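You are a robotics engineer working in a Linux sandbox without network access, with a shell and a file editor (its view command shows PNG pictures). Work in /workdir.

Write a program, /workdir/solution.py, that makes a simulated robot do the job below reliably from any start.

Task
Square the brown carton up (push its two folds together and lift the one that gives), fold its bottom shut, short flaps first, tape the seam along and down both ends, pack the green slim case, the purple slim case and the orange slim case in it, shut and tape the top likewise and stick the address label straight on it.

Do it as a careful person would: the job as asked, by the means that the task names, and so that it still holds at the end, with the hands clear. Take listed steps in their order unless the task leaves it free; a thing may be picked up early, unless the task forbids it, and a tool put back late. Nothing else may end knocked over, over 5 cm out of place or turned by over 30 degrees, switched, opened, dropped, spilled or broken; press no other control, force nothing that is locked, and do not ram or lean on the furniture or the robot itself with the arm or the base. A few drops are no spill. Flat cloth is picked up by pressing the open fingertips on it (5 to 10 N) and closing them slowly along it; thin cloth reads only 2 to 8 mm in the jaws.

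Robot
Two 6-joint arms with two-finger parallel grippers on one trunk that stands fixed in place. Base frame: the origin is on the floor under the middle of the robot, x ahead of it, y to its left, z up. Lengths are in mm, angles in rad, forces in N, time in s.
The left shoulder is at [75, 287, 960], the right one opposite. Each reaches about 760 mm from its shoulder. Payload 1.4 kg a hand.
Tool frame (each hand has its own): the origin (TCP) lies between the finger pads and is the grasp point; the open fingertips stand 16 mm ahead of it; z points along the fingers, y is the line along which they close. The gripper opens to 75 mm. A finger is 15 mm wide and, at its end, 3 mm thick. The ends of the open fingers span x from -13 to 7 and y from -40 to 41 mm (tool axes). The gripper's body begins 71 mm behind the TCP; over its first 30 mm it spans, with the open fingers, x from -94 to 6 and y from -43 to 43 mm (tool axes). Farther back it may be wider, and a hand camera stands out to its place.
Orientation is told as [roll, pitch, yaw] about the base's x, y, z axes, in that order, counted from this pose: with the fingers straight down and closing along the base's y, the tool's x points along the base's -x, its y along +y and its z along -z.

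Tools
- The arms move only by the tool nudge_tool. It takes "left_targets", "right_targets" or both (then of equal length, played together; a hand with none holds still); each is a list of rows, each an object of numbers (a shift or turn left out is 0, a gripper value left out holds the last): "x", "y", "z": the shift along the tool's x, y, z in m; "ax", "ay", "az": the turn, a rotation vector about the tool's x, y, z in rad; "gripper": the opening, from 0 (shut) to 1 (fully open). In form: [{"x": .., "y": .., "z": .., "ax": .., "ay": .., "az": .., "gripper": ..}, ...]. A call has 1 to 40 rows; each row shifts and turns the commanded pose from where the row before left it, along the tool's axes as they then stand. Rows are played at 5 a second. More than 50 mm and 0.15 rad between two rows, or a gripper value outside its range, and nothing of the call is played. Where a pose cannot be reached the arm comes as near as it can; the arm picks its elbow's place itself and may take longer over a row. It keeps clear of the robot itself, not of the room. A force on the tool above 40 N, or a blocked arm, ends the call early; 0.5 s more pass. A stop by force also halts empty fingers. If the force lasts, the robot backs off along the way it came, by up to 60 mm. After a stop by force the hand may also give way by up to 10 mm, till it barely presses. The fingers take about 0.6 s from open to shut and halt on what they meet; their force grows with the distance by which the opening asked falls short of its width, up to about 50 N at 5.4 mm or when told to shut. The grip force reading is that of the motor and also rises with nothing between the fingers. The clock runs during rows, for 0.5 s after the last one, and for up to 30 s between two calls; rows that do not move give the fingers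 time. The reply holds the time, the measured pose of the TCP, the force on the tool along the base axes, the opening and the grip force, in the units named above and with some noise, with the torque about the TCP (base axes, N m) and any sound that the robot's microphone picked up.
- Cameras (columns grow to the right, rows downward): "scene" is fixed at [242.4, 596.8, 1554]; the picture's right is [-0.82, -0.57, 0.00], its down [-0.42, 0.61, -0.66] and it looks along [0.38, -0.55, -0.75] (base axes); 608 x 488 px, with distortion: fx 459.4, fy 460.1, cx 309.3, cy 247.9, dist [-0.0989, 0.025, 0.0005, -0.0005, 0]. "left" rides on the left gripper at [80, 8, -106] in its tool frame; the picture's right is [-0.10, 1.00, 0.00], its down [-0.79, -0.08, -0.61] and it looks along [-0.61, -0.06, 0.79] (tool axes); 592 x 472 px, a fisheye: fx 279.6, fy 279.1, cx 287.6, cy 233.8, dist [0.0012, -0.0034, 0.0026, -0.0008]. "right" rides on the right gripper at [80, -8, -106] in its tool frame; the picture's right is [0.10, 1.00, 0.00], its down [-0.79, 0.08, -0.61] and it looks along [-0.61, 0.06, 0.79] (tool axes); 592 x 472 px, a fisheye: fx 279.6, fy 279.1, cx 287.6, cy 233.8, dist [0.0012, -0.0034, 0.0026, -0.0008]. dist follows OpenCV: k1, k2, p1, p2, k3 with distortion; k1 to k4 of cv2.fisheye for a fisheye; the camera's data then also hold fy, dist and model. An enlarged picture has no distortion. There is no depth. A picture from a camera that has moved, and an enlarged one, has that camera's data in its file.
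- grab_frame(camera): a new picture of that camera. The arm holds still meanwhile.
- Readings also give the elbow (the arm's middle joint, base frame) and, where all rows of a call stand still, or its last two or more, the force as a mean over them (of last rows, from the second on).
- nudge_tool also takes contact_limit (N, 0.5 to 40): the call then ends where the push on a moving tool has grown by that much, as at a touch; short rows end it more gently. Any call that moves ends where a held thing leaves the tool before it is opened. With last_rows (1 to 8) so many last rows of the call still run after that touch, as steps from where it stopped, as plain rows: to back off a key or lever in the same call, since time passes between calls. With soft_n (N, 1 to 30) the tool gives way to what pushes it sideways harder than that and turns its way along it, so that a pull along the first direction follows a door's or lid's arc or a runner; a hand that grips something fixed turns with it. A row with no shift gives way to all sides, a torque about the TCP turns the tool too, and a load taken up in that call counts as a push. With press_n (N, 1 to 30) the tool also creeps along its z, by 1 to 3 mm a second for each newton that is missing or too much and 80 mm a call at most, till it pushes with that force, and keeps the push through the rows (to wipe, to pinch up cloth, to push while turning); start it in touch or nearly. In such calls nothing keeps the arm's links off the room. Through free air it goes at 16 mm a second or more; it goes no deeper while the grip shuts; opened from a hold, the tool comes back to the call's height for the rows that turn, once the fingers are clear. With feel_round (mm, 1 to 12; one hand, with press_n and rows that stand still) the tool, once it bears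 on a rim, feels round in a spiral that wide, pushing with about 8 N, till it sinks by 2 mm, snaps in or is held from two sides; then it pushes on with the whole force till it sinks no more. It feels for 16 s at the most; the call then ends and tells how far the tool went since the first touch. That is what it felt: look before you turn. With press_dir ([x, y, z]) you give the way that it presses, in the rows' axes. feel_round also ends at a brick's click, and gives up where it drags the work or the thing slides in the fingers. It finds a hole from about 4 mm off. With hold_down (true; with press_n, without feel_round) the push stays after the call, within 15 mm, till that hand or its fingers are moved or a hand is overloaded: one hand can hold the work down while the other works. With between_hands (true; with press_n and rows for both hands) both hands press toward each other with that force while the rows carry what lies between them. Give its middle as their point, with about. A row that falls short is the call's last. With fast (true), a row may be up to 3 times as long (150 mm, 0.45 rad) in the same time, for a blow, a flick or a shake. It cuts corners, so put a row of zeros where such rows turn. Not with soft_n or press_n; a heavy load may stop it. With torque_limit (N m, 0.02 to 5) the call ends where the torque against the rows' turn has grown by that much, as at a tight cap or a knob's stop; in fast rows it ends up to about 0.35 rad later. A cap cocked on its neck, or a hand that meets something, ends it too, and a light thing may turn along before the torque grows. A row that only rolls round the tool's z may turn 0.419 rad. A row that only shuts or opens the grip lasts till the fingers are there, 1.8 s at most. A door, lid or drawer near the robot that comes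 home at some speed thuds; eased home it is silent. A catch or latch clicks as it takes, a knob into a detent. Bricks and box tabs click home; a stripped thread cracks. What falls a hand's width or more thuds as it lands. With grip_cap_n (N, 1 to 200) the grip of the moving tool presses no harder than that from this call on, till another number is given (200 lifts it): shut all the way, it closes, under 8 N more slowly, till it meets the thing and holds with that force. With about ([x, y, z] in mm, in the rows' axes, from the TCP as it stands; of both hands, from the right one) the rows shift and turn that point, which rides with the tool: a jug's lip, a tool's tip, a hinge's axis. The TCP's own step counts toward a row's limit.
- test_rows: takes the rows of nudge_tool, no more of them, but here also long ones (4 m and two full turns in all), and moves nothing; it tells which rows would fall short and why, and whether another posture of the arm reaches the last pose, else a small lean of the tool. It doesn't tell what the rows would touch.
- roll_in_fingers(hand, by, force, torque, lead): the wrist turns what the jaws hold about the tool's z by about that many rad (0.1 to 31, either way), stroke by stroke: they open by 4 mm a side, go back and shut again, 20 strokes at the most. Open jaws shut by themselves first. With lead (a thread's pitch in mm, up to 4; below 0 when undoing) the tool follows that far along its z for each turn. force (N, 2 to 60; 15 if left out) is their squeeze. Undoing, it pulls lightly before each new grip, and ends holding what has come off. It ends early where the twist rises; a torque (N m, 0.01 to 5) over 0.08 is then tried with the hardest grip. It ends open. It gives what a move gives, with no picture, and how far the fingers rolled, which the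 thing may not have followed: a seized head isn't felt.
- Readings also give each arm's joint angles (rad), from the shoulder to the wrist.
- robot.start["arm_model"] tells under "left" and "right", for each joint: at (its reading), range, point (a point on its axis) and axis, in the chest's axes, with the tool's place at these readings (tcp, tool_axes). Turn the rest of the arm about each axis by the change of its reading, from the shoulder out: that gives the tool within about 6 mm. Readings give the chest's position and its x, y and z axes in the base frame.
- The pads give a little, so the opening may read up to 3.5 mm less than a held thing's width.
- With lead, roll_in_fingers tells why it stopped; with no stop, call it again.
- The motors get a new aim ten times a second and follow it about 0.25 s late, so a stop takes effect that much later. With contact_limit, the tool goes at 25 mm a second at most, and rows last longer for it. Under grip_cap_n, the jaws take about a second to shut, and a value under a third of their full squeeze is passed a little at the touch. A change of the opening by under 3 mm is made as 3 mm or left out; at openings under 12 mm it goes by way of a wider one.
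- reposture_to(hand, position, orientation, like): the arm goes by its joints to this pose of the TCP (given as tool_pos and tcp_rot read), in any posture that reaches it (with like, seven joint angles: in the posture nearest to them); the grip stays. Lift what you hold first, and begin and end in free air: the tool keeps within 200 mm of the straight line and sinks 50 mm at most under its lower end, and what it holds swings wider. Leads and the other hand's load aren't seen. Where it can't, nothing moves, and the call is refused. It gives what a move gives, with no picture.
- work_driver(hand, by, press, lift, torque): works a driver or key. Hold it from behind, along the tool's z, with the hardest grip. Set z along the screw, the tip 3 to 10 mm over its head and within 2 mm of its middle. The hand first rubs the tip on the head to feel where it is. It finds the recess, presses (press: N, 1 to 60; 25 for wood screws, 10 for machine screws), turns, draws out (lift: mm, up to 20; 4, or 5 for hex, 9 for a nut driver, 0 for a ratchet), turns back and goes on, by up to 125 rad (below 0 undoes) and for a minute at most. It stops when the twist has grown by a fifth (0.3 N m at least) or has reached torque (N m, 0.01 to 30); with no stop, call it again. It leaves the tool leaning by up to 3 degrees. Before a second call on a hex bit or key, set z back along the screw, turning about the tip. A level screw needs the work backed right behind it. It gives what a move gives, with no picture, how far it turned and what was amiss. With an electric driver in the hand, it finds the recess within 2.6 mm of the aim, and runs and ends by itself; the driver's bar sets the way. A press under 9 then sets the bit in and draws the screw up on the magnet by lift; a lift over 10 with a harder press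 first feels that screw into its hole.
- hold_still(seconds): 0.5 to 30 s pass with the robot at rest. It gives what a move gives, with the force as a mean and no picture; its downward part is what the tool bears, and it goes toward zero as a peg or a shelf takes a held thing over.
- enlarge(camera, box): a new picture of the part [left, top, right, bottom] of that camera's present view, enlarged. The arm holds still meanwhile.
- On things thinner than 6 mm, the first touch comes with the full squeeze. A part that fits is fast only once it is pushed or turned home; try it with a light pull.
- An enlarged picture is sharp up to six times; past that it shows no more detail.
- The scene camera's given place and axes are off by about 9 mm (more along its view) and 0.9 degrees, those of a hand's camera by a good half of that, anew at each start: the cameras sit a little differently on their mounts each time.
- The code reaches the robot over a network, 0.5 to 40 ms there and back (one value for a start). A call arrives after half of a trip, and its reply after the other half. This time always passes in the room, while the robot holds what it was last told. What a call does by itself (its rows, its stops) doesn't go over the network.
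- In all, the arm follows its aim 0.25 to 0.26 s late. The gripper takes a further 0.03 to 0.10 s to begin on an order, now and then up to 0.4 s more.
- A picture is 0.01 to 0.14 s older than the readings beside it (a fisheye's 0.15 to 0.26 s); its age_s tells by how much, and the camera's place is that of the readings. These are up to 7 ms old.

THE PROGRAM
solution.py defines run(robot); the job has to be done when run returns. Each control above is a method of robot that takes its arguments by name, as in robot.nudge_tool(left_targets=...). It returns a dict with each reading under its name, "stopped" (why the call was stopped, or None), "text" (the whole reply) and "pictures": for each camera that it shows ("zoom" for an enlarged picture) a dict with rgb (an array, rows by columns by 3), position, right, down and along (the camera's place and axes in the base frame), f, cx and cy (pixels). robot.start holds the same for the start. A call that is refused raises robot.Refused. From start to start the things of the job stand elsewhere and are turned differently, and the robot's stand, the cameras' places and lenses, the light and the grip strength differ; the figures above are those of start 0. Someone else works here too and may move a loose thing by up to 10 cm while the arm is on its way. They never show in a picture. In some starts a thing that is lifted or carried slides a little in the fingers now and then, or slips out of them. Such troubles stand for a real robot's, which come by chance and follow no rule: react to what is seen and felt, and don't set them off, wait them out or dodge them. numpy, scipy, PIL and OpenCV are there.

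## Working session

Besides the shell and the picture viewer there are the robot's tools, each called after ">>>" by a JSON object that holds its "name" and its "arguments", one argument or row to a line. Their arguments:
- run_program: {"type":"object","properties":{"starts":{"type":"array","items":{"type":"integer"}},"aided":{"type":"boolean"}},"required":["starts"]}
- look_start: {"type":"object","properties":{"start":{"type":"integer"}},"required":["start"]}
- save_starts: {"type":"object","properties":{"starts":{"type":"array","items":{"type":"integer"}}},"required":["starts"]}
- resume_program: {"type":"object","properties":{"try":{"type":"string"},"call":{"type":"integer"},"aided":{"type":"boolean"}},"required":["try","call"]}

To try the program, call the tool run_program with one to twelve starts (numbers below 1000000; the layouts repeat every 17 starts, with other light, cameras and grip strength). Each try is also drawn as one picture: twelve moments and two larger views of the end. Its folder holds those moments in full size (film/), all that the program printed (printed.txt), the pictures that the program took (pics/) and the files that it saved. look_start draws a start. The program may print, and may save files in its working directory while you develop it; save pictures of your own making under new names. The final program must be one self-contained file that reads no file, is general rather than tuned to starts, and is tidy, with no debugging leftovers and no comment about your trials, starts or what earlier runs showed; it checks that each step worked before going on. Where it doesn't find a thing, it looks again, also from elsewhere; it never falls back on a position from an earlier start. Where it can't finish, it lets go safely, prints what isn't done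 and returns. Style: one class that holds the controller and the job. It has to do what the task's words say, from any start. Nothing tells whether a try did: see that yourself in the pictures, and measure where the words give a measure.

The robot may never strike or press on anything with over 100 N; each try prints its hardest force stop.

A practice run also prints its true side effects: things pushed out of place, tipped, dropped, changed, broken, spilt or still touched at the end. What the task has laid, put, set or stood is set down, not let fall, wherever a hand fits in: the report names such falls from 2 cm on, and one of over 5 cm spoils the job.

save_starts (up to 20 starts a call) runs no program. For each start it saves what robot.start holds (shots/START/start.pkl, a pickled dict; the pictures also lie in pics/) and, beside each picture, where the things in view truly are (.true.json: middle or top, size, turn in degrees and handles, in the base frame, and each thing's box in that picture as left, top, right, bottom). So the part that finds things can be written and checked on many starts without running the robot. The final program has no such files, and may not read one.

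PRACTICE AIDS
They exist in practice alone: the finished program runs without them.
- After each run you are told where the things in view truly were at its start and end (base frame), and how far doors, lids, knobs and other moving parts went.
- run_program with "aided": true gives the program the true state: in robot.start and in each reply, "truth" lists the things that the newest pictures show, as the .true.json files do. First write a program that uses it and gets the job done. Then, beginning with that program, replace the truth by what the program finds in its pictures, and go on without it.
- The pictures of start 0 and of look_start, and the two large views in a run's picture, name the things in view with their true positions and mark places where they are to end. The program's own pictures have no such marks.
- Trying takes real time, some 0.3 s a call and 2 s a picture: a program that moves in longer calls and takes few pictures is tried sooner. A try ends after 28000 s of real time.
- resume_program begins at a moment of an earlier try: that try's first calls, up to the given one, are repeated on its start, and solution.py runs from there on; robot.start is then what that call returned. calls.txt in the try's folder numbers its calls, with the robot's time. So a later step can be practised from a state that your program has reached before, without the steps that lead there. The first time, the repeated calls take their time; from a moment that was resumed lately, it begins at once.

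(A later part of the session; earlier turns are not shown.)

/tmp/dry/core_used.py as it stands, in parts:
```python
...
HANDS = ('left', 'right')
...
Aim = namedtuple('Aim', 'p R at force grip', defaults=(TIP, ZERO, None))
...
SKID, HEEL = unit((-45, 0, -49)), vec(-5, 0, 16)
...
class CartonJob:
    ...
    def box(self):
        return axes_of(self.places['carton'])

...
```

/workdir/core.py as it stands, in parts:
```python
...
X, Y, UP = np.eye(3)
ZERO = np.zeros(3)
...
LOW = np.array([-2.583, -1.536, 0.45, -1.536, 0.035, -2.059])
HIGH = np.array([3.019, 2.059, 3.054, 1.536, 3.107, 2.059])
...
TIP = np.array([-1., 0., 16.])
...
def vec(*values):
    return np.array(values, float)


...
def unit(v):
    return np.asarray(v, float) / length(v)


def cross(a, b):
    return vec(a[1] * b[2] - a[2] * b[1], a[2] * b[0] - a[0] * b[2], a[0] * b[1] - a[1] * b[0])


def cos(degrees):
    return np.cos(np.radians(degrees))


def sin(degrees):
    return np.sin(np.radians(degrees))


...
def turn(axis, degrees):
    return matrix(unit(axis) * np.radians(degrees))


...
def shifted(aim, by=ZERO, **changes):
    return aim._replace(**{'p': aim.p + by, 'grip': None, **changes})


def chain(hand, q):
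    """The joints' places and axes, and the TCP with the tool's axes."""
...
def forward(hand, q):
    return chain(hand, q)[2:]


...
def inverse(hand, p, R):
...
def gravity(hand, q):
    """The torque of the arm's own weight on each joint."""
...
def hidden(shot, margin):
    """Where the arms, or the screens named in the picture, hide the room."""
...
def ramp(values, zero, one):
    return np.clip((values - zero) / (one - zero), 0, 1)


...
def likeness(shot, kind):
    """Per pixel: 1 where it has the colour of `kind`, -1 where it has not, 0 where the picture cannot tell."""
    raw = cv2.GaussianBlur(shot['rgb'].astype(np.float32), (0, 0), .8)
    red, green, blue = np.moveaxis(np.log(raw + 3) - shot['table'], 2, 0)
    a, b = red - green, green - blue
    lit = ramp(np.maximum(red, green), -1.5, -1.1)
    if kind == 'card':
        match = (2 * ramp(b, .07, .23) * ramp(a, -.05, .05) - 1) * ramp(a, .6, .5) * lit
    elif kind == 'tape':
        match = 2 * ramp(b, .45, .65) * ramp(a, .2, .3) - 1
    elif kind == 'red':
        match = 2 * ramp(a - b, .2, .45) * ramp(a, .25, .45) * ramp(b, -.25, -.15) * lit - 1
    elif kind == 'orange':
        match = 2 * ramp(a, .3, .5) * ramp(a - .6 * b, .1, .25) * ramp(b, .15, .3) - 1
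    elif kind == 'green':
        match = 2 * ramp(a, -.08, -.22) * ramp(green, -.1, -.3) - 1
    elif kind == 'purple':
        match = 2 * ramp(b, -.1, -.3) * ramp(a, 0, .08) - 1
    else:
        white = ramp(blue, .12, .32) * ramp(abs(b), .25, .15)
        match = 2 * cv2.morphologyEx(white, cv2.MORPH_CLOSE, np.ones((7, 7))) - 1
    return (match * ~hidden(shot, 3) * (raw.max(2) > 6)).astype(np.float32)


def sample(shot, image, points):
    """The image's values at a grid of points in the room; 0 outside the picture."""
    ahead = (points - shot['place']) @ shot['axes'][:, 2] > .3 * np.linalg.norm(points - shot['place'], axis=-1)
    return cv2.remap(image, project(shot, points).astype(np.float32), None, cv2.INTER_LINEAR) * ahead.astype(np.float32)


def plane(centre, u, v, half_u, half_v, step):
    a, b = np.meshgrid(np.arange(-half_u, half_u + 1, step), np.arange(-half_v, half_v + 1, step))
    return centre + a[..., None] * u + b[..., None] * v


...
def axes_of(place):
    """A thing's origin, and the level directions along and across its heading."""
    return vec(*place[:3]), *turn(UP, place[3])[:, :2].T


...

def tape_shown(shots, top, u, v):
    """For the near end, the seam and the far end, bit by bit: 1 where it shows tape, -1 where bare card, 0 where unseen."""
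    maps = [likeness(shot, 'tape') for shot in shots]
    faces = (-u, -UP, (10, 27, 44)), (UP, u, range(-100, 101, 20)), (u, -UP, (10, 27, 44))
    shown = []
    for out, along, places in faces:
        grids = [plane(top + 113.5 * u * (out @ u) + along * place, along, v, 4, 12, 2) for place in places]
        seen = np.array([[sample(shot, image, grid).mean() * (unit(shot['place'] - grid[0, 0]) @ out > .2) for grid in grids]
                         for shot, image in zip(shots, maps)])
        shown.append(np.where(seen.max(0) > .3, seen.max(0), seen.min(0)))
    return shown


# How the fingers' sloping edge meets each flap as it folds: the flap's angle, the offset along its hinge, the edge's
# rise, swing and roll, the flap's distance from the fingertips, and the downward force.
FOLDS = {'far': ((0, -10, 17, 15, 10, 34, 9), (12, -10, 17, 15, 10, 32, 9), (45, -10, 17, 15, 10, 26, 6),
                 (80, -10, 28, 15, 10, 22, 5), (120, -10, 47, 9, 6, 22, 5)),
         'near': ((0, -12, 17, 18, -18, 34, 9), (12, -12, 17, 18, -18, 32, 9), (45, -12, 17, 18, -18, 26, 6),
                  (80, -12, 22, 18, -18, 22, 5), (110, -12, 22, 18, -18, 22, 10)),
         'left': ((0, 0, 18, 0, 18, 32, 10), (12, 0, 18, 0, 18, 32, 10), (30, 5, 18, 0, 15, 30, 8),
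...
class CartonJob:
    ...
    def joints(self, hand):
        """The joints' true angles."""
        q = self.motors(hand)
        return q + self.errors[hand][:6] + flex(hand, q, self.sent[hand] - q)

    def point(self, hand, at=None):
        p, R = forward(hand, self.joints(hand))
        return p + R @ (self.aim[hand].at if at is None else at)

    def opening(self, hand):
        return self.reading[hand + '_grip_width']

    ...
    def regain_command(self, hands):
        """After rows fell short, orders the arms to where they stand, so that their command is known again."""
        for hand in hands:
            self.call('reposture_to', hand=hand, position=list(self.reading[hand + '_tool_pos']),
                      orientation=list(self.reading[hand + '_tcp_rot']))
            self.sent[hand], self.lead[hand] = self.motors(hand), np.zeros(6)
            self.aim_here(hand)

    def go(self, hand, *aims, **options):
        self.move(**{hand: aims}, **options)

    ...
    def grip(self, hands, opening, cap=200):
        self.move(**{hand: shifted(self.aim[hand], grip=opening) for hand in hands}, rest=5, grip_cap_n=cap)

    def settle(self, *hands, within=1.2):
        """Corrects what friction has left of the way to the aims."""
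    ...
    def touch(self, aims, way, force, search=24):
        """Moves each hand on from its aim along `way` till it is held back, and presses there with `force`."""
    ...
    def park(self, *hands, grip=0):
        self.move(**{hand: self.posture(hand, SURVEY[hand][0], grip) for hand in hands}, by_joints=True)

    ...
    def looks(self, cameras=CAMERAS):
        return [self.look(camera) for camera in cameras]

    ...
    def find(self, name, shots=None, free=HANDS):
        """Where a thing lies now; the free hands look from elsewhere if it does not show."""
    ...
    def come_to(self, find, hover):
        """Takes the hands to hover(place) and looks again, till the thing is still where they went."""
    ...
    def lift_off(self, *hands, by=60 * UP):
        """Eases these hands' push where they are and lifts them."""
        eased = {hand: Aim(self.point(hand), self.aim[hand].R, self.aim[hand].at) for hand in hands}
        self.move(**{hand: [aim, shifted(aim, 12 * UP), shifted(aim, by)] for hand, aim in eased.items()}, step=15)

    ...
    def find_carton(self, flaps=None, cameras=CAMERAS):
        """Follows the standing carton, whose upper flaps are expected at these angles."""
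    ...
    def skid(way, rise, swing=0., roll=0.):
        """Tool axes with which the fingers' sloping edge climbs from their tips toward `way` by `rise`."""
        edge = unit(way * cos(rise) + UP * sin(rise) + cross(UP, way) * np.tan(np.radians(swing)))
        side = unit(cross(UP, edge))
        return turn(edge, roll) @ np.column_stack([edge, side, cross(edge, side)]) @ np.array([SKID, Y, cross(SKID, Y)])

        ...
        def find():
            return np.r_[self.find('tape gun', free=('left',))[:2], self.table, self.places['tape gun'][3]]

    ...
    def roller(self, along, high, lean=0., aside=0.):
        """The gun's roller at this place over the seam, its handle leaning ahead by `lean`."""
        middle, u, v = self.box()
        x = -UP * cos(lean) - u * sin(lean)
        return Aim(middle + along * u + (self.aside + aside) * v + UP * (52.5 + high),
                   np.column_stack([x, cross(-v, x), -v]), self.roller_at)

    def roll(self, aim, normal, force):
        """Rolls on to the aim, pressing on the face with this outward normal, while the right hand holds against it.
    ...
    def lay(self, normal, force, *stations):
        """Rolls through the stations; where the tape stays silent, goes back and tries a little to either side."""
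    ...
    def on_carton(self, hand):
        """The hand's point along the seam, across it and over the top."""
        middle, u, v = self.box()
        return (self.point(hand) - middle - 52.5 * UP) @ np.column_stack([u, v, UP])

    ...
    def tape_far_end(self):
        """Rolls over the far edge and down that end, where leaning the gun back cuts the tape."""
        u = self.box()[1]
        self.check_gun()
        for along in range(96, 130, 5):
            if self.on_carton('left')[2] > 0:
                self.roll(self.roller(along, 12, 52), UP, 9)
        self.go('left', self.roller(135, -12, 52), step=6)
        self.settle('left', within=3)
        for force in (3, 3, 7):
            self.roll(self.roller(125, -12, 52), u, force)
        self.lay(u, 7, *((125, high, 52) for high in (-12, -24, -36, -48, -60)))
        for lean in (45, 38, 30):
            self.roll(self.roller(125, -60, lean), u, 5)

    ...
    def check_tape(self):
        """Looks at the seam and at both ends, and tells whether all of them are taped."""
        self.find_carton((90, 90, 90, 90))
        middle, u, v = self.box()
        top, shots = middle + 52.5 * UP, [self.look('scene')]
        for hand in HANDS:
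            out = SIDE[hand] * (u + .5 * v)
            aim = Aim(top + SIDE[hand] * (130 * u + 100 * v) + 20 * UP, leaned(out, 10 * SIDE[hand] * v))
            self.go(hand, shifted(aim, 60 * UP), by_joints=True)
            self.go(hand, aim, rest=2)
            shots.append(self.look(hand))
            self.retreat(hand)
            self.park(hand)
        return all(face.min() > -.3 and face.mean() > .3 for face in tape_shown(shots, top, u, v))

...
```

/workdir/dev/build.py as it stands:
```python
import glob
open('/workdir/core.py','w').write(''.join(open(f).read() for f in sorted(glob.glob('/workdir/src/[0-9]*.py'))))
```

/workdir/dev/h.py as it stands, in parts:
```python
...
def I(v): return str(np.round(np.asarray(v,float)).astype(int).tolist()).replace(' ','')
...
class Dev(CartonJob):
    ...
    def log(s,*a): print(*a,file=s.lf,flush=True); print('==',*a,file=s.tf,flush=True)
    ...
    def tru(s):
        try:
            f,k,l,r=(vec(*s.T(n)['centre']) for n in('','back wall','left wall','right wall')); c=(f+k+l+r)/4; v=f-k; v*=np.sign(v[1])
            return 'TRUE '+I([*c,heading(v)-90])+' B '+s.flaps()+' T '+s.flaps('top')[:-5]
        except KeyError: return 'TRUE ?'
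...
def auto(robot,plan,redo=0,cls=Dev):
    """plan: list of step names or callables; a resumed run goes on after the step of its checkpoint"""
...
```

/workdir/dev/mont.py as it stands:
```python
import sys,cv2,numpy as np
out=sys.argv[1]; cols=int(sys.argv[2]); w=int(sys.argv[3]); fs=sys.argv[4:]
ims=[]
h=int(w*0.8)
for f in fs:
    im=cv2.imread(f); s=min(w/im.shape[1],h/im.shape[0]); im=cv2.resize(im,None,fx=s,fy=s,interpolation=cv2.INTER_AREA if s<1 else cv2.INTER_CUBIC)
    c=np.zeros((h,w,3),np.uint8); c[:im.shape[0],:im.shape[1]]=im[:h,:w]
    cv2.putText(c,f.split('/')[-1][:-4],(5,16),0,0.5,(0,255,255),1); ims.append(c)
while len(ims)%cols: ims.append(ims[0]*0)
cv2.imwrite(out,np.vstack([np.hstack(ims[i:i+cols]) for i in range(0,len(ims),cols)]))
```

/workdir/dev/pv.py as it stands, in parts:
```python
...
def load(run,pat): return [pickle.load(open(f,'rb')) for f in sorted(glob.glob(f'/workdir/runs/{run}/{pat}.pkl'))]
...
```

View /workdir/dev/a.png

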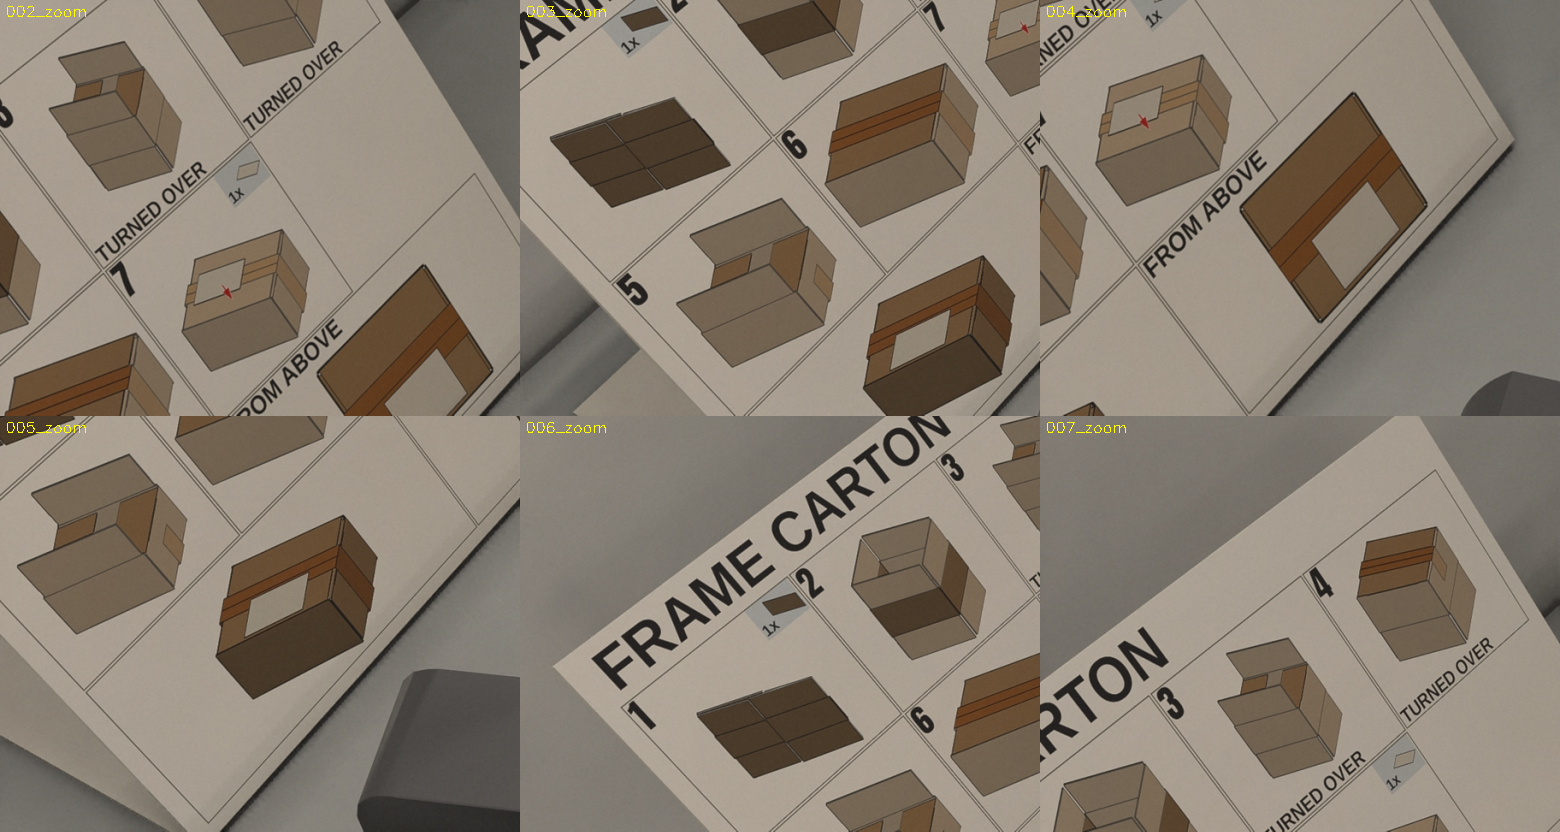

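```bash
cd /workdir; python3 - <<'E'
p='src/2_shapes.py'; s=open(p).read()
a=s.index('def tape_shown'); b=s.index("# How the fingers' sloping edge")
s=s[:a]+'''def tape_shown(shots, top, u, v):
    """For the near end, the seam and the far end: how much warmer in colour than the card beside it each seen bit is."""
    faces = (-u, -UP, (14, 32, 50)), (UP, u, range(-100, 101, 20)), (u, -UP, (14, 32, 50))
    shown = [{} for _ in faces]
    for shot in shots:
        colour = np.log(cv2.blur(shot['rgb'], (3, 3)) + np.float32(3))
        warmth, free = colour[..., 0] - colour[..., 2], np.float32(~hidden(shot, 3))
        for bits, (out, along, places) in zip(shown, faces):
            for place in places:
                centre = top + 113.5 * u * (out @ u) + along * place
                grids = [plane(centre + aside * v, along, v, 4, 10, 2) for aside in (0, 48, -48)]
                middle, *sides = (sample(shot, warmth, grid).mean() if sample(shot, free, grid).min() > .9 else None for grid in grids)
                sides = [side for side in sides if side is not None]
                if sides and middle is not None and unit(shot['place'] - centre) @ out > .2:
                    bits[place] = max(bits.get(place, -1), middle - np.mean(sides))
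    return [np.array(list(bits.values())) for bits in shown]


'''+s[b:]
s=s.replace("""    elif kind == 'tape':
        match = 2 * ramp(b, .45, .65) * ramp(a, .2, .3) - 1
""","")
open(p,'w').write(s)
p='src/8_tape.py'; s=open(p).read()
s=s.replace("return all(face.min() > -.3 and face.mean() > .3 for face in tape_shown(shots, top, u, v))","return all(len(face) > 1 and face.min() > .12 for face in tape_shown(shots, top, u, v))")
s=s.replace("""        self.go('left', self.roller(135, -12, 52), step=6)
        self.settle('left', within=3)
        for force in (3, 3, 7):
            self.roll(self.roller(125, -12, 52), u, force)
        self.lay(u, 7, *((125, high, 52) for high in (-12, -24, -36, -48, -60)))
""","""        self.go('left', self.roller(135, -15, 52), step=6)
        self.settle('left', within=3)
        self.go('left', self.roller(119, -15, 52), step=4)
        for _ in range(5):
            self.roll(self.roller(125, -15, 52), u, 2.5)
            if abs(self.on_carton('left')[2] + 15) < 5:
                break
        self.lay(u, 7, *((125, high, 52) for high in (-15, -26, -37, -48, -60)))
""")
open(p,'w').write(s)
E
python3 dev/build.py; cat > dev/t2.py <<'E'
import sys; sys.path.insert(0,'/workdir')
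from core import *
import json,glob
def aim(o,along,pitch,flip):
    z=along*cos(pitch)-UP*sin(pitch); x=flip*cross(UP,along); return o,np.column_stack([x,cross(z,x),z])
def sl(o,R,h='right'):
    q=inverse(h,o-R@TIP,R); m=np.minimum(q-LOW,HIGH-q); return '%.2f/%d'%(m.min()-.04,m.argmin()+1)
for k in range(17):
    t={x['name']:x for x in json.load(open(f'/workdir/shots/{k}/pics/000_scene.true.json'))}
    if 'address label' not in t: print(k,'none'); continue
    l=t['address label']; a=turn(UP,l['yaw']+90)@X; o=vec(*l['centre'])-37*a
    print(k,l['centre'],l['yaw']+90,[(f,[sl(*aim(o+d,a,p,f)) for p,d in((0,ZERO),(15,ZERO),(15,-50*a),(30,60*UP-30*a))]) for f in(1,-1)])
for w in ((385,65,23),(440,110,28),(410,90,25)):
    m,u,v=axes_of((w[0],w[1],845,w[2]))
    for vv in (43,-43):
        print(w,vv,[(f,[sl(*aim(m-37*u+vv*v+UP*h,u,p,f)) for p,h in((25,2),(35,20),(50,60))]) for f in(1,-1)],np.round(chain('right',inverse('right',*(lambda o,R:(o-R@TIP,R))(*aim(m-37*u+vv*v,u,30,-1))))[0][3:5]).tolist())
E
dev/py dev/t2.py
```

```text
Traceback (most recent call last):
  File "/workdir/dev/t2.py", line 9, in <module>
    t={x['name']:x for x in json.load(open(f'/workdir/shots/{k}/pics/000_scene.true.json'))}
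       ~^^^^^^^^
TypeError: string indices must be integers, not 'str'
```

```bash
cd /workdir; sed -i "s|for x in json.load(open(f'/workdir/shots/{k}/pics/000_scene.true.json'))}|for c in ('left','right','scene') for x in json.load(open(f'/workdir/shots/{k}/pics/000_{c}.true.json'))['things']}|" dev/t2.py; dev/py dev/t2.py | tr -d "'"
```

```text
0 [705.0, -180.0, 815.0] 0.0 [(1, [0.05/4, 0.40/6, 0.30/4, 0.36/6]), (-1, [0.14/4, 0.55/6, 0.41/4, 0.64/6])]
1 [542.0, -197.0, 815.0] -29.0 [(1, [-0.38/4, 0.02/6, -0.14/6, -0.32/6]), (-1, [-0.08/4, 0.41/5, 0.31/5, 0.56/5])]
2 [542.0, -159.0, 815.0] -17.0 [(1, [-0.43/4, 0.16/6, 0.08/6, -0.09/6]), (-1, [-0.16/4, 0.51/4, 0.45/5, 0.66/5])]
3 [720.0, -280.0, 815.0] 2.0 [(1, [0.09/4, 0.47/6, 0.33/4, 0.50/6]), (-1, [0.09/4, 0.47/6, 0.33/4, 0.49/6])]
4 [605.0, -180.0, 815.0] 0.0 [(1, [-0.32/4, 0.14/4, -0.03/4, 0.33/6]), (-1, [-0.20/4, 0.27/4, 0.13/4, 0.70/6])]
5 [595.0, -196.0, 815.0] 34.0 [(1, [-0.14/4, 0.39/4, 0.31/4, 0.87/5]), (-1, [-0.34/4, 0.16/4, 0.03/4, 0.15/6])]
6 [666.0, -165.0, 815.0] -25.0 [(1, [0.05/4, 0.15/6, 0.09/6, -0.11/6]), (-1, [0.32/4, 0.56/5, 0.48/5, 0.68/5])]
7 [555.0, -230.0, 815.0] 0.0 [(1, [-0.56/4, -0.08/4, -0.31/4, 0.39/3]), (-1, [-0.47/4, 0.02/4, -0.15/4, 0.49/3])]
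8 [470.0, 218.0, 815.0] 14.0 [(1, [0.20/4, 0.16/6, 0.10/6, -0.10/6]), (-1, [0.45/6, 0.58/5, 0.51/5, 0.61/3])]
9 [727.0, -215.0, 815.0] -21.0 [(1, [0.17/4, 0.26/6, 0.23/6, 0.09/6]), (-1, [0.40/4, 0.69/6, 0.70/5, 0.84/5])]
10 [625.0, -260.0, 815.0] 7.0 [(1, [-0.24/4, 0.21/4, 0.04/4, 0.55/6]), (-1, [-0.27/4, 0.17/4, -0.00/4, 0.47/6])]
11 [655.0, -180.0, 815.0] 0.0 [(1, [-0.13/4, 0.30/4, 0.14/4, 0.34/6]), (-1, [-0.03/4, 0.41/4, 0.27/4, 0.66/6])]
12 [651.0, -179.0, 815.0] 40.0 [(1, [0.13/4, 0.66/4, 0.59/4, 0.81/5]), (-1, [-0.08/4, 0.25/6, 0.22/6, 0.07/6])]
13 [626.0, -148.0, 815.0] 0.0 [(1, [-0.21/4, 0.25/4, 0.09/4, 0.29/6]), (-1, [-0.08/4, 0.39/4, 0.26/4, 0.73/6])]
14 [629.0, -176.0, 815.0] 18.0 [(1, [-0.17/4, 0.28/4, 0.12/4, 0.59/6]), (-1, [-0.22/4, 0.22/4, 0.05/4, 0.43/6])]
15 [625.0, -177.0, 815.0] -24.0 [(1, [-0.11/4, 0.15/6, 0.08/6, -0.11/6]), (-1, [0.15/4, 0.56/5, 0.47/5, 0.67/5])]
16 [655.0, -230.0, 815.0] 0.0 [(1, [-0.16/4, 0.28/4, 0.11/4, 0.41/6]), (-1, [-0.10/4, 0.34/4, 0.18/4, 0.60/6])]
(385, 65, 23) 43 [(1, [0.09/6, 0.01/6, -0.06/6]), (-1, [0.72/5, 0.83/5, 1.02/5])] [[156.0, 15.0, 986.0], [172.0, 68.0, 936.0]]
(385, 65, 23) -43 [(1, [0.23/6, 0.18/6, 0.13/6]), (-1, [0.58/3, 0.70/3, 0.96/6])] [[179.0, -64.0, 981.0], [206.0, -11.0, 936.0]]
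(440, 110, 28) 43 [(1, [0.21/6, 0.15/6, 0.09/6]), (-1, [0.78/6, 0.87/6, 0.95/6])] [[204.0, 40.0, 980.0], [228.0, 94.0, 936.0]]
(440, 110, 28) -43 [(1, [0.32/6, 0.29/6, 0.25/6]), (-1, [0.68/6, 0.75/6, 0.81/6])] [[234.0, -33.0, 977.0], [268.0, 19.0, 936.0]]
(410, 90, 25) 43 [(1, [0.15/6, 0.07/6, 0.00/6]), (-1, [0.78/5, 0.88/5, 1.04/4])] [[178.0, 32.0, 983.0], [197.0, 86.0, 936.0]]
(410, 90, 25) -43 [(1, [0.27/6, 0.22/6, 0.18/6]), (-1, [0.70/3, 0.82/3, 0.90/6])] [[204.0, -45.0, 979.0], [233.0, 8.0, 936.0]]
```

```bash
cd /workdir; mv src/9_pack.py src/90_pack.py; cat > src/91_label.py <<'E'

    # ---- Labelling ----

    @staticmethod
    def pinch(p, ahead, pitch, grip=None):
        """The right hand's fingertips at p, one above the other, pointing ahead and down by `pitch`."""
        z, x = ahead * cos(pitch) - UP * sin(pitch), cross(ahead, UP)
        return Aim(p, np.column_stack([x, cross(z, x), z]), grip=grip)

    def take_label(self):
        """Pinches the end of the label that stands out from its feeder and peels it off."""

        def at_end(place, back, up, pitch=20, grip=None):
            middle, ahead, _ = axes_of((*place[:2], self.table + 75 + up, place[3]))
            return self.pinch(middle - (39 + back) * ahead, ahead, pitch, grip)

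        place = self.come_to(lambda: self.find('address label'), lambda found: {'right': at_end(found, 40, 60, 45, 30)})
        self.go('right', at_end(place, 35, 8, 25))
        self.settle('right', within=2)
        self.go('right', at_end(place, 0, 0), step=10)
        self.settle('right', within=2)
        self.grip(['right'], 0)
        self.go('right', at_end(place, 0, 12), at_end(place, 5, 40, 25), at_end(place, 15, 80, 30), at_end(place, 25, 130, 30), step=8)
E
cat > solution.py <<'E'
import sys; sys.path.insert(0,'/workdir/dev')
from h import *
def lt(s,tag):
    s.looks(); t=s.fresh.get('address label'); p,R=forward('right',s.joints('right'))
    s.log(tag,s.n,t and (t['centre'],t['yaw'],t.get('tilt'),t.get('foot_top_z'),I((vec(*t['centre'])-p)@R)),'tip',I(s.point('right')),s.opening('right'))
def a(s): s.take_label(); lt(s,'taken')
def b(s):
    m,u,v=s.box(); o=m+52.5*UP-39*u+43*v
    s.go('right',s.pinch(o+110*UP-100*v,u,30),s.pinch(o+100*UP,u,30),rest=3); lt(s,'over')
    s.go('right',s.pinch(o+70*UP,u,30),rest=3); lt(s,'70')
def c(s):
    m,u,v=s.box(); o=m+52.5*UP-39*u+43*v
    for h in (45,25,8):
        s.go('right',s.pinch(o+h*UP,u,30),step=8); s.settle('right'); lt(s,str(h))
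def run(robot): auto(robot,[0,a,b,c])
E
```

```text
(no output)
```

>>> {"name": "resume_program", "arguments": {
  "try": "095_start4",
  "call": 754,
  "aided": true
}}

```text
start 4: the program ran to its end; ended at 1181 s after 54 calls; force stops 0; side effects: parcel label is still touched; picture: runs/096_start4/film.png
truly, at the start (base frame, mm): brown carton middle [435.0, 235.0, 742.0], turned -90.0 degrees; green slim case middle [317.0, -175.0, 759.0], turned -90.0 degrees; brown carton inside top [390.0, 235.0, 828.0], turned -90.0 degrees; purple slim case middle [401.0, -175.0, 759.0], turned -90.0 degrees; orange slim case middle [485.0, -175.0, 759.0], turned -90.0 degrees; address label middle [605.0, -180.0, 815.0], turned -90.0 degrees; brown carton right bottom flap middle [345.0, 40.0, 745.0], turned to -0.0 degrees (shut 90.0, open 0.0); brown carton back bottom flap middle [341.0, 65.0, 752.0], turned to 0.0 degrees (shut 90.0, open 0.0); brown carton back wall middle [435.0, 65.0, 752.0], turned to 178.0 degrees (shut 90.0, open 0.0); brown carton front bottom flap middle [341.0, 235.0, 742.0], turned to 0.0 degrees (shut 90.0, open 0.0); brown carton left bottom flap middle [345.0, 260.0, 749.0], turned to 0.0 degrees (shut 90.0, open 0.0); brown carton back top flap middle [529.0, 65.0, 752.0], turned to 0.0 degrees (shut 90.0, open 0.0); brown carton left wall middle [435.0, 260.0, 749.0], turned to 2.0 degrees (shut 90.0, open 0.0); label feeder middle [631.0, -180.0, 777.0], turned -90.0 degrees; brown carton front top flap middle [529.0, 235.0, 742.0], turned to 0.0 degrees (shut 90.0, open 0.0); brown carton left top flap middle [525.0, 260.0, 749.0], turned to 0.0 degrees (shut 90.0, open 0.0)
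truly, at the end (base frame, mm): brown carton middle [361.0, 152.0, 792.0], turned 27.0 degrees; green slim case middle [319.0, -182.0, 759.0], turned -75.0 degrees; address label middle [373.0, 110.0, 854.0], turned -61.0 degrees; brown carton left top flap middle [339.0, 44.0, 839.0], turned to 89.9 degrees (shut 90.0, open 0.0); brown carton front top flap middle [380.0, 114.0, 843.0], turned to 90.1 degrees (shut 90.0, open 0.0); brown carton left wall middle [300.0, 24.0, 792.0], turned to 89.8 degrees (shut 90.0, open 0.0); brown carton back top flap middle [420.0, 36.0, 843.0], turned to 90.1 degrees (shut 90.0, open 0.0); brown carton front bottom flap middle [380.0, 114.0, 742.0], turned to 90.0 degrees (shut 90.0, open 0.0); brown carton right top flap middle [461.0, 106.0, 839.0], turned to 89.9 degrees (shut 90.0, open 0.0); brown carton back wall middle [439.0, -3.0, 792.0], turned to 90.2 degrees (shut 90.0, open 0.0); brown carton right wall middle [500.0, 125.0, 792.0], turned to 89.8 degrees (shut 90.0, open 0.0); red tape gun middle [371.0, 420.0, 769.0], turned 100.0 degrees; label feeder middle [631.0, -180.0, 777.0], turned -90.0 degrees
truly, parts that move: brown carton right bottom flap turns from 90 (shut) to 0 (open) degrees: -0 at the start, -0 to -0 on the way, -0 at the end; brown carton back bottom flap turns from 90 (shut) to 0 (open) degrees: 0 at the start, 0 to 90 on the way, 90 at the end; brown carton back wall turns from 90 (shut) to 0 (open) degrees: 178 at the start, 90.2 to 178 on the way, 90.2 at the end; brown carton front bottom flap turns from 90 (shut) to 0 (open) degrees: 0 at the start, 0 to 90 on the way, 90 at the end; brown carton left bottom flap turns from 90 (shut) to 0 (open) degrees: 0 at the start, 0 to 0 on the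 way, 0 at the end; brown carton back top flap turns from 90 (shut) to 0 (open) degrees: 0 at the start, 0 to 90.3 on the way, 90.1 at the end; brown carton left wall turns from 90 (shut) to 0 (open) degrees: 2 at the start, 2 to 89.8 on the way, 89.8 at the end; brown carton front top flap turns from 90 (shut) to 0 (open) degrees: 0 at the start, 0 to 90.3 on the way, 90.1 at the end
```

```bash
cd /workdir; dev/L; dev/T 096 754 | cut -c1-120; cd runs/096_start4; f=($(ls p*_scene.png | tail -6)); r=($(ls p*_right.png | tail -6)); l=($(ls p*_left.png | tail -6)); python3 /workdir/dev/mont.py /workdir/dev/a.png 4 420 ${f[0]} ${f[1]} ${f[3]} ${f[5]} ${r[0]} ${r[1]} ${r[3]} ${r[5]}
```

```text
--- 096_start4
resumed ('095_start4', 754) 1.16
taken 776 ([565.0, -182.0, 909.0], -90.0, 44, [872.0, 947.0], '[-2,5,53]') tip [535,-184,932] 0.4
CK 776 a TRUE [395,67,792,27] B l90 r90 f90 b90 sq90 T l90 r90 f90 b90 t1158
over 780 ([361.0, 97.0, 904.0], -61.0, 44, [866.0, 941.0], '[-1,5,55]') tip [335,82,928] 0.4
70 784 ([364.0, 97.0, 877.0], -62.0, 36, [845.0, 910.0], '[-2,-2,56]') tip [333,80,896] 0.4
CK 784 b TRUE [395,67,792,27] B l90 r90 f90 b90 sq90 T l90 r90 f90 b90 t1164
45 792 ([371.0, 102.0, 871.0], -62.0, 28, [845.0, 897.0], '[-1,-8,57]') tip [337,83,885] 0.4
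25 800 ([372.0, 107.0, 861.0], -61.0, 16, [845.0, 877.0], '[-4,-17,54]') tip [337,84,866] 0.4
8 808 ([373.0, 110.0, 854.0], -61.0, 0, [845.0, 864.0], '[-1,-22,51]') tip [337,90,852] 0.4
CK 808 c TRUE [400,74,792,27] B l90 r90 f90 b90 sq90 T l90 r90 f90 b90 t1181
#758 come_to r p[514,-183,853] e[-7,-4,-19] r[0,2,0] F[-4,1,6] g30 m0.81
spot address label [601,-180,735,0] d[-4,0,0] q0.96
#762 take_label r p[515,-187,795] e[-12,-7,-25] r[-1,3,0] F[-1,1,4] g30 m0.55
#767 take_label r p[540,-190,795] e[-22,-10,-18] r[-2,2,-2] F[15,0,-4] g30 m0.42
#772 take_label r p[564,-176,816] e[2,4,4] r[0,-1,1] F[-1,0,0] g0 m0.42
#773 take_label r p[535,-184,932] e[-2,-4,-10] r[1,1,0] F[-2,1,2] g0 m0.73
== taken 776 ([565.0, -182.0, 909.0], -90.0, 44, [872.0, 947.0], '[-2,5,53]') tip [535,-184,932] 0.4
== CK 776 a TRUE [395,67,792,27] B l90 r90 f90 b90 sq90 T l90 r90 f90 b90 t1158
#777 b r p[335,82,928] e[-3,-2,-14] r[0,3,0] F[-1,-1,3] g0 m0.85
== over 780 ([361.0, 97.0, 904.0], -61.0, 44, [866.0, 941.0], '[-1,5,55]') tip [335,82,928] 0.4
#781 b r p[333,80,896] e[-4,-4,-16] r[0,3,0] F[-1,0,3] g0 m0.85
== 70 784 ([364.0, 97.0, 877.0], -62.0, 36, [845.0, 910.0], '[-2,-2,56]') tip [333,80,896] 0.4
== CK 784 b TRUE [395,67,792,27] B l90 r90 f90 b90 sq90 T l90 r90 f90 b90 t1164
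#785 c r p[332,80,874] e[-5,-4,-13] r[0,3,0] F[1,0,2] g0 m0.85
== 45 792 ([371.0, 102.0, 871.0], -62.0, 28, [845.0, 897.0], '[-1,-8,57]') tip [337,83,885] 0.4
#793 c r p[332,76,856] e[-6,-7,-12] r[-2,1,0] F[3,2,0] g0 m0.84
== 25 800 ([372.0, 107.0, 861.0], -61.0, 16, [845.0, 877.0], '[-4,-17,54]') tip [337,84,866] 0.4
#801 c r p[336,88,852] e[-1,5,2] r[2,0,1] F[0,0,0] g0 m0.83
== 8 808 ([373.0, 110.0, 854.0], -61.0, 0, [845.0, 864.0], '[-1,-22,51]') tip [337,90,852] 0.4
== CK 808 c TRUE [400,74,792,27] B l90 r90 f90 b90 sq90 T l90 r90 f90 b90 t1181
```

View /workdir/dev/a.png

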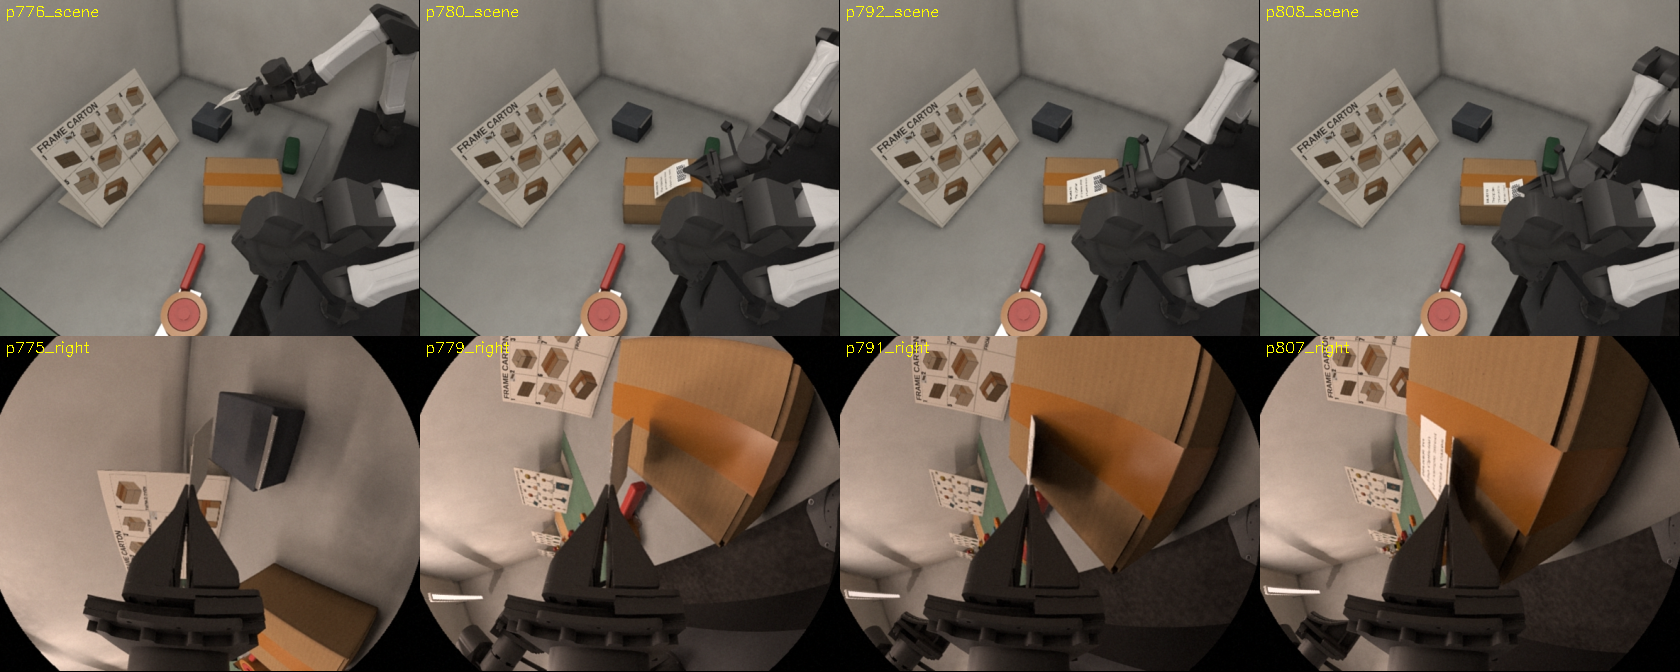

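```bash
cd /workdir; awk '/^#/{n=substr($1,2)+0} n>=758&&n<=806' runs/096_start4/trace.txt | grep " r p" | sed -E 's/ t[0-9]+ ([a-z_]+):[0-9]+[^ ]* / \1 /' | cut -c1-110; dev/py - <<'E'
import sys,pickle; sys.path.insert(0,'/workdir')
import core; sys.modules["core_used"]=core
from core import *
np.set_printoptions(precision=3,suppress=True)
for c in (776,784,808):
    d=pickle.load(open(f'/workdir/runs/096_start4/ck{c}.pk','rb')); q=np.delete(d['reading']['right_joint angles'],2)
    print(c,'q',q,'lag',d['sent']['right']-q,'lead',d['lead']['right'],'grav',gravity('right',q))
E
```

```text
#758 come_to r p[514,-183,853] e[-7,-4,-19] r[0,2,0] F[-4,1,6] g30 m0.81
#762 take_label r p[515,-187,795] e[-12,-7,-25] r[-1,3,0] F[-1,1,4] g30 m0.55
#763 settle r p[517,-186,801] e[-10,-6,-19] r[-1,2,0] F[0,1,2] g30 m0.55
#764 settle r p[527,-179,816] e[0,1,-5] r[0,0,0] F[-2,0,2] g30 m0.55
#765 settle r p[521,-182,809] e[-6,-2,-11] r[0,1,0] F[0,0,1] g30 m0.55
#766 settle r p[521,-182,808] e[-6,-3,-13] r[0,2,0] F[0,0,2] g30 m0.55
#767 take_label r p[540,-190,795] e[-22,-10,-18] r[-2,2,-2] F[15,0,-4] g30 m0.42
#768 settle r p[571,-174,815] e[9,6,2] r[1,-1,1] F[-10,0,3] g30 m0.42
#769 settle r p[555,-182,798] e[-7,-2,-15] r[-1,2,1] F[1,0,1] g30 m0.42
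#770 settle r p[556,-185,799] e[-6,-5,-13] r[-1,2,0] F[0,1,1] g30 m0.42
#771 settle r p[560,-181,802] e[-2,-1,-10] r[-1,1,0] F[-2,0,2] g30 m0.42
#772 take_label r p[564,-176,816] e[2,4,4] r[0,-1,1] F[-1,0,0] g0 m0.42
#773 take_label r p[535,-184,932] e[-2,-4,-10] r[1,1,0] F[-2,1,2] g0 m0.73
#777 b r p[335,82,928] e[-3,-2,-14] r[0,3,0] F[-1,-1,3] g0 m0.85
#781 b r p[333,80,896] e[-4,-4,-16] r[0,3,0] F[-1,0,3] g0 m0.85
#785 c r p[332,80,874] e[-5,-4,-13] r[0,3,0] F[1,0,2] g0 m0.85
#786 settle r p[336,78,878] e[-2,-6,-9] r[0,1,-1] F[0,1,1] g0 m0.85
#787 settle r p[338,82,883] e[0,-2,-4] r[1,1,-1] F[-1,0,1] g0 m0.85
#788 settle r p[336,83,884] e[-1,-1,-3] r[0,0,0] F[0,0,0] g0 m0.85
#789 settle r p[337,83,885] e[-1,0,-2] r[0,1,0] F[0,0,0] g0 m0.85
#793 c r p[332,76,856] e[-6,-7,-12] r[-2,1,0] F[3,2,0] g0 m0.84
#794 settle r p[334,76,857] e[-4,-8,-10] r[-2,1,0] F[2,1,1] g0 m0.84
#795 settle r p[338,78,859] e[0,-6,-8] r[-1,0,0] F[-1,0,1] g0 m0.84
#796 settle r p[340,83,866] e[2,-1,-1] r[0,0,0] F[-1,-1,1] g0 m0.84
#797 settle r p[337,84,866] e[-1,1,-1] r[1,0,1] F[0,0,0] g0 m0.84
#801 c r p[336,88,852] e[-1,5,2] r[2,0,1] F[0,0,0] g0 m0.83
#802 settle r p[336,90,853] e[-2,6,2] r[2,0,1] F[0,-1,0] g0 m0.83
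#803 settle r p[336,89,852] e[-1,6,1] r[1,0,1] F[0,-1,0] g0 m0.83
#804 settle r p[337,90,852] e[-1,6,2] r[1,0,1] F[0,-1,0] g0 m0.83
#805 settle r p[337,90,852] e[-1,6,2] r[1,0,1] F[0,-1,0] g0 m0.83
776 q [ 0.468  0.26   2.157 -0.276  1.983 -1.276] lag [ 0.017 -0.056 -0.036  0.03   0.027  0.003] lead [ 0.007 -0.046 -0.018  0.015  0.015  0.015] grav [ 0.     7.274  5.21   1.142 -0.135  0.054]
784 q [ 1.244  0.361  2.143 -0.246  2.197 -1.07 ] lag [ 0.01   0.005  0.001 -0.031  0.038 -0.02 ] lead [ 0.007  0.017  0.015 -0.019  0.015  0.015] grav [ 0.     7.636  4.8    0.993 -0.21   0.053]
808 q [ 1.244  0.529  2.183 -0.504  2.21  -1.114] lag [-0.012  0.016  0.021  0.049  0.046 -0.026] lead [-0.009  0.017  0.017  0.034  0.034 -0.026] grav [ 0.     8.156  4.104  1.032 -0.2    0.054]
```

```bash
cd /workdir; python3 - <<'E'
p='src/91_label.py'; s=open(p).read()
s=s.replace("(39 + back)","(42 + back)")
s+='''
    def on_label(self, along, aside=0., height=0., force=0.):
        """The heel of the left fingertips, which glides, on the label's place."""
        middle, u, v = self.box()
        return Aim(middle + along * u + (43 + aside) * v + (52.5 + height) * UP, self.skid(v + .3 * u, 22), HEEL, -force * UP, 0)

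    def over_label_place(self, back, height, pitch=30, grip=None):
        middle, u, v = self.box()
        return self.pinch(middle - (42 + back) * u + 43 * v + (52.5 + height) * UP, u, pitch, grip)
'''
open(p,'w').write(s)
E
cat > solution.py <<'E'
import sys; sys.path.insert(0,'/workdir/dev')
from h import *
def lt(s,tag):
    s.looks(('scene','right')); t=s.fresh.get('address label'); p,R=forward('right',s.joints('right'))
    s.log(tag,s.n,t and (t['centre'],t['yaw'],t.get('tilt'),t.get('foot_top_z'),I((vec(*t['centre'])-p)@R)),'tip',I(s.point('right')),s.opening('right'),s.tru()[:24])
def a(s): s.regain_command(HANDS); s.park(*HANDS); s.take_label(); lt(s,'taken')
def b(s):
    s.find_carton((90,90,90,90),('scene','left')); m,u,v=s.box(); O=s.over_label_place
    s.go('right',shifted(O(0,110),-100*v),O(0,90)); s.settle('right',within=2)
    s.go('right',O(0,45),O(0,14),step=8); s.settle('right',within=2); lt(s,'laid')
    s.go('right',O(0,45),O(0,90),step=8); lt(s,'lifted unpressed')
    s.go('right',O(0,45),O(0,14),step=8); s.settle('right',within=2); lt(s,'laid')
def c(s):
    O=s.over_label_place; L=s.on_label
    s.go('left',L(45,40,70),by_joints=True); s.go('left',L(45,0,12)); s.touch({'left':L(45,0,8)},-UP,6); lt(s,'pressed'); s.lift_off('left',by=60*UP+60*s.box()[2])
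    s.go('right',O(-8,30,20),O(-20,55,5),step=8); lt(s,'lifted pressed')
    s.go('right',O(-8,30,20),O(0,14),step=8)
def d(s):
    O=s.over_label_place; L=s.on_label
    s.go('left',L(45,0,12)); s.touch({'left':L(45,0,8)},-UP,6); s.go('left',L(10,0,0,6),step=8); lt(s,'wiped')
    s.go('right',O(0,18,30,14),rest=4); lt(s,'opened')
    s.go('right',O(15,16),O(40,16),step=6); lt(s,'back')
    s.go('right',O(50,60),shifted(O(30,120),-120*s.box()[2])); s.park('right'); lt(s,'away')
    s.go('left',L(-50,0,0,6),step=8); s.lift_off('left'); s.park('left'); lt(s,'done')
def run(robot): auto(robot,[0,a,b,c,d])
E
```

```text
(no output)
```

>>> {"name": "resume_program", "arguments": {
  "try": "095_start4",
  "call": 754,
  "aided": true
}}

```text
start 4: the program ran to its end; ended at 1222 s after 72 calls; force stops 0; side effects: none; picture: runs/097_start4/film.png
truly, at the start (base frame, mm): brown carton middle [435.0, 235.0, 742.0], turned -90.0 degrees; green slim case middle [317.0, -175.0, 759.0], turned -90.0 degrees; brown carton inside top [390.0, 235.0, 828.0], turned -90.0 degrees; purple slim case middle [401.0, -175.0, 759.0], turned -90.0 degrees; orange slim case middle [485.0, -175.0, 759.0], turned -90.0 degrees; address label middle [605.0, -180.0, 815.0], turned -90.0 degrees; brown carton right bottom flap middle [345.0, 40.0, 745.0], turned to -0.0 degrees (shut 90.0, open 0.0); brown carton back bottom flap middle [341.0, 65.0, 752.0], turned to 0.0 degrees (shut 90.0, open 0.0); brown carton back wall middle [435.0, 65.0, 752.0], turned to 178.0 degrees (shut 90.0, open 0.0); brown carton front bottom flap middle [341.0, 235.0, 742.0], turned to 0.0 degrees (shut 90.0, open 0.0); brown carton left bottom flap middle [345.0, 260.0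, 749.0], turned to 0.0 degrees (shut 90.0, open 0.0); brown carton back top flap middle [529.0, 65.0, 752.0], turned to 0.0 degrees (shut 90.0, open 0.0); brown carton left wall middle [435.0, 260.0, 749.0], turned to 2.0 degrees (shut 90.0, open 0.0); label feeder middle [631.0, -180.0, 777.0], turned -90.0 degrees; brown carton front top flap middle [529.0, 235.0, 742.0], turned to 0.0 degrees (shut 90.0, open 0.0); brown carton left top flap middle [525.0, 260.0, 749.0], turned to 0.0 degrees (shut 90.0, open 0.0)
truly, at the end (base frame, mm): brown carton middle [285.0, 94.0, 792.0], turned 33.0 degrees; green slim case middle [319.0, -182.0, 759.0], turned -75.0 degrees; address label middle [323.0, 71.0, 845.0], turned -57.0 degrees; red tape gun middle [371.0, 420.0, 769.0], turned 100.0 degrees; brown carton left top flap middle [274.0, -16.0, 839.0], turned to 89.8 degrees (shut 90.0, open 0.0); brown carton back top flap middle [355.0, -15.0, 843.0], turned to 90.1 degrees (shut 90.0, open 0.0); brown carton left wall middle [237.0, -39.0, 792.0], turned to 89.8 degrees (shut 90.0, open 0.0); brown carton back wall middle [379.0, -52.0, 792.0], turned to 90.2 degrees (shut 90.0, open 0.0); brown carton front top flap middle [308.0, 58.0, 843.0], turned to 90.1 degrees (shut 90.0, open 0.0); brown carton right top flap middle [390.0, 58.0, 839.0], turned to 89.8 degrees (shut 90.0, open 0.0); brown carton right wall middle [426.0, 82.0, 792.0], turned to 89.8 degrees (shut 90.0, open 0.0); brown carton front bottom flap middle [308.0, 58.0, 742.0], turned to 90.0 degrees (shut 90.0, open 0.0)
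truly, parts that move: brown carton right bottom flap turns from 90 (shut) to 0 (open) degrees: -0 at the start, -0 to -0 on the way, -0 at the end; brown carton back bottom flap turns from 90 (shut) to 0 (open) degrees: 0 at the start, 0 to 90 on the way, 90 at the end; brown carton back wall turns from 90 (shut) to 0 (open) degrees: 178 at the start, 90.2 to 178 on the way, 90.2 at the end; brown carton front bottom flap turns from 90 (shut) to 0 (open) degrees: 0 at the start, 0 to 90 on the way, 90 at the end; brown carton left bottom flap turns from 90 (shut) to 0 (open) degrees: 0 at the start, 0 to 0 on the way, 0 at the end; brown carton back top flap turns from 90 (shut) to 0 (open) degrees: 0 at the start, 0 to 90.2 on the way, 90.1 at the end; brown carton left wall turns from 90 (shut) to 0 (open) degrees: 2 at the start, 2 to 89.8 on the way, 89.8 at the end; brown carton front top flap turns from 90 (shut) to 0 (open) degrees: 0 at the start, 0 to 90.2 on the way, 90.1 at the end
```

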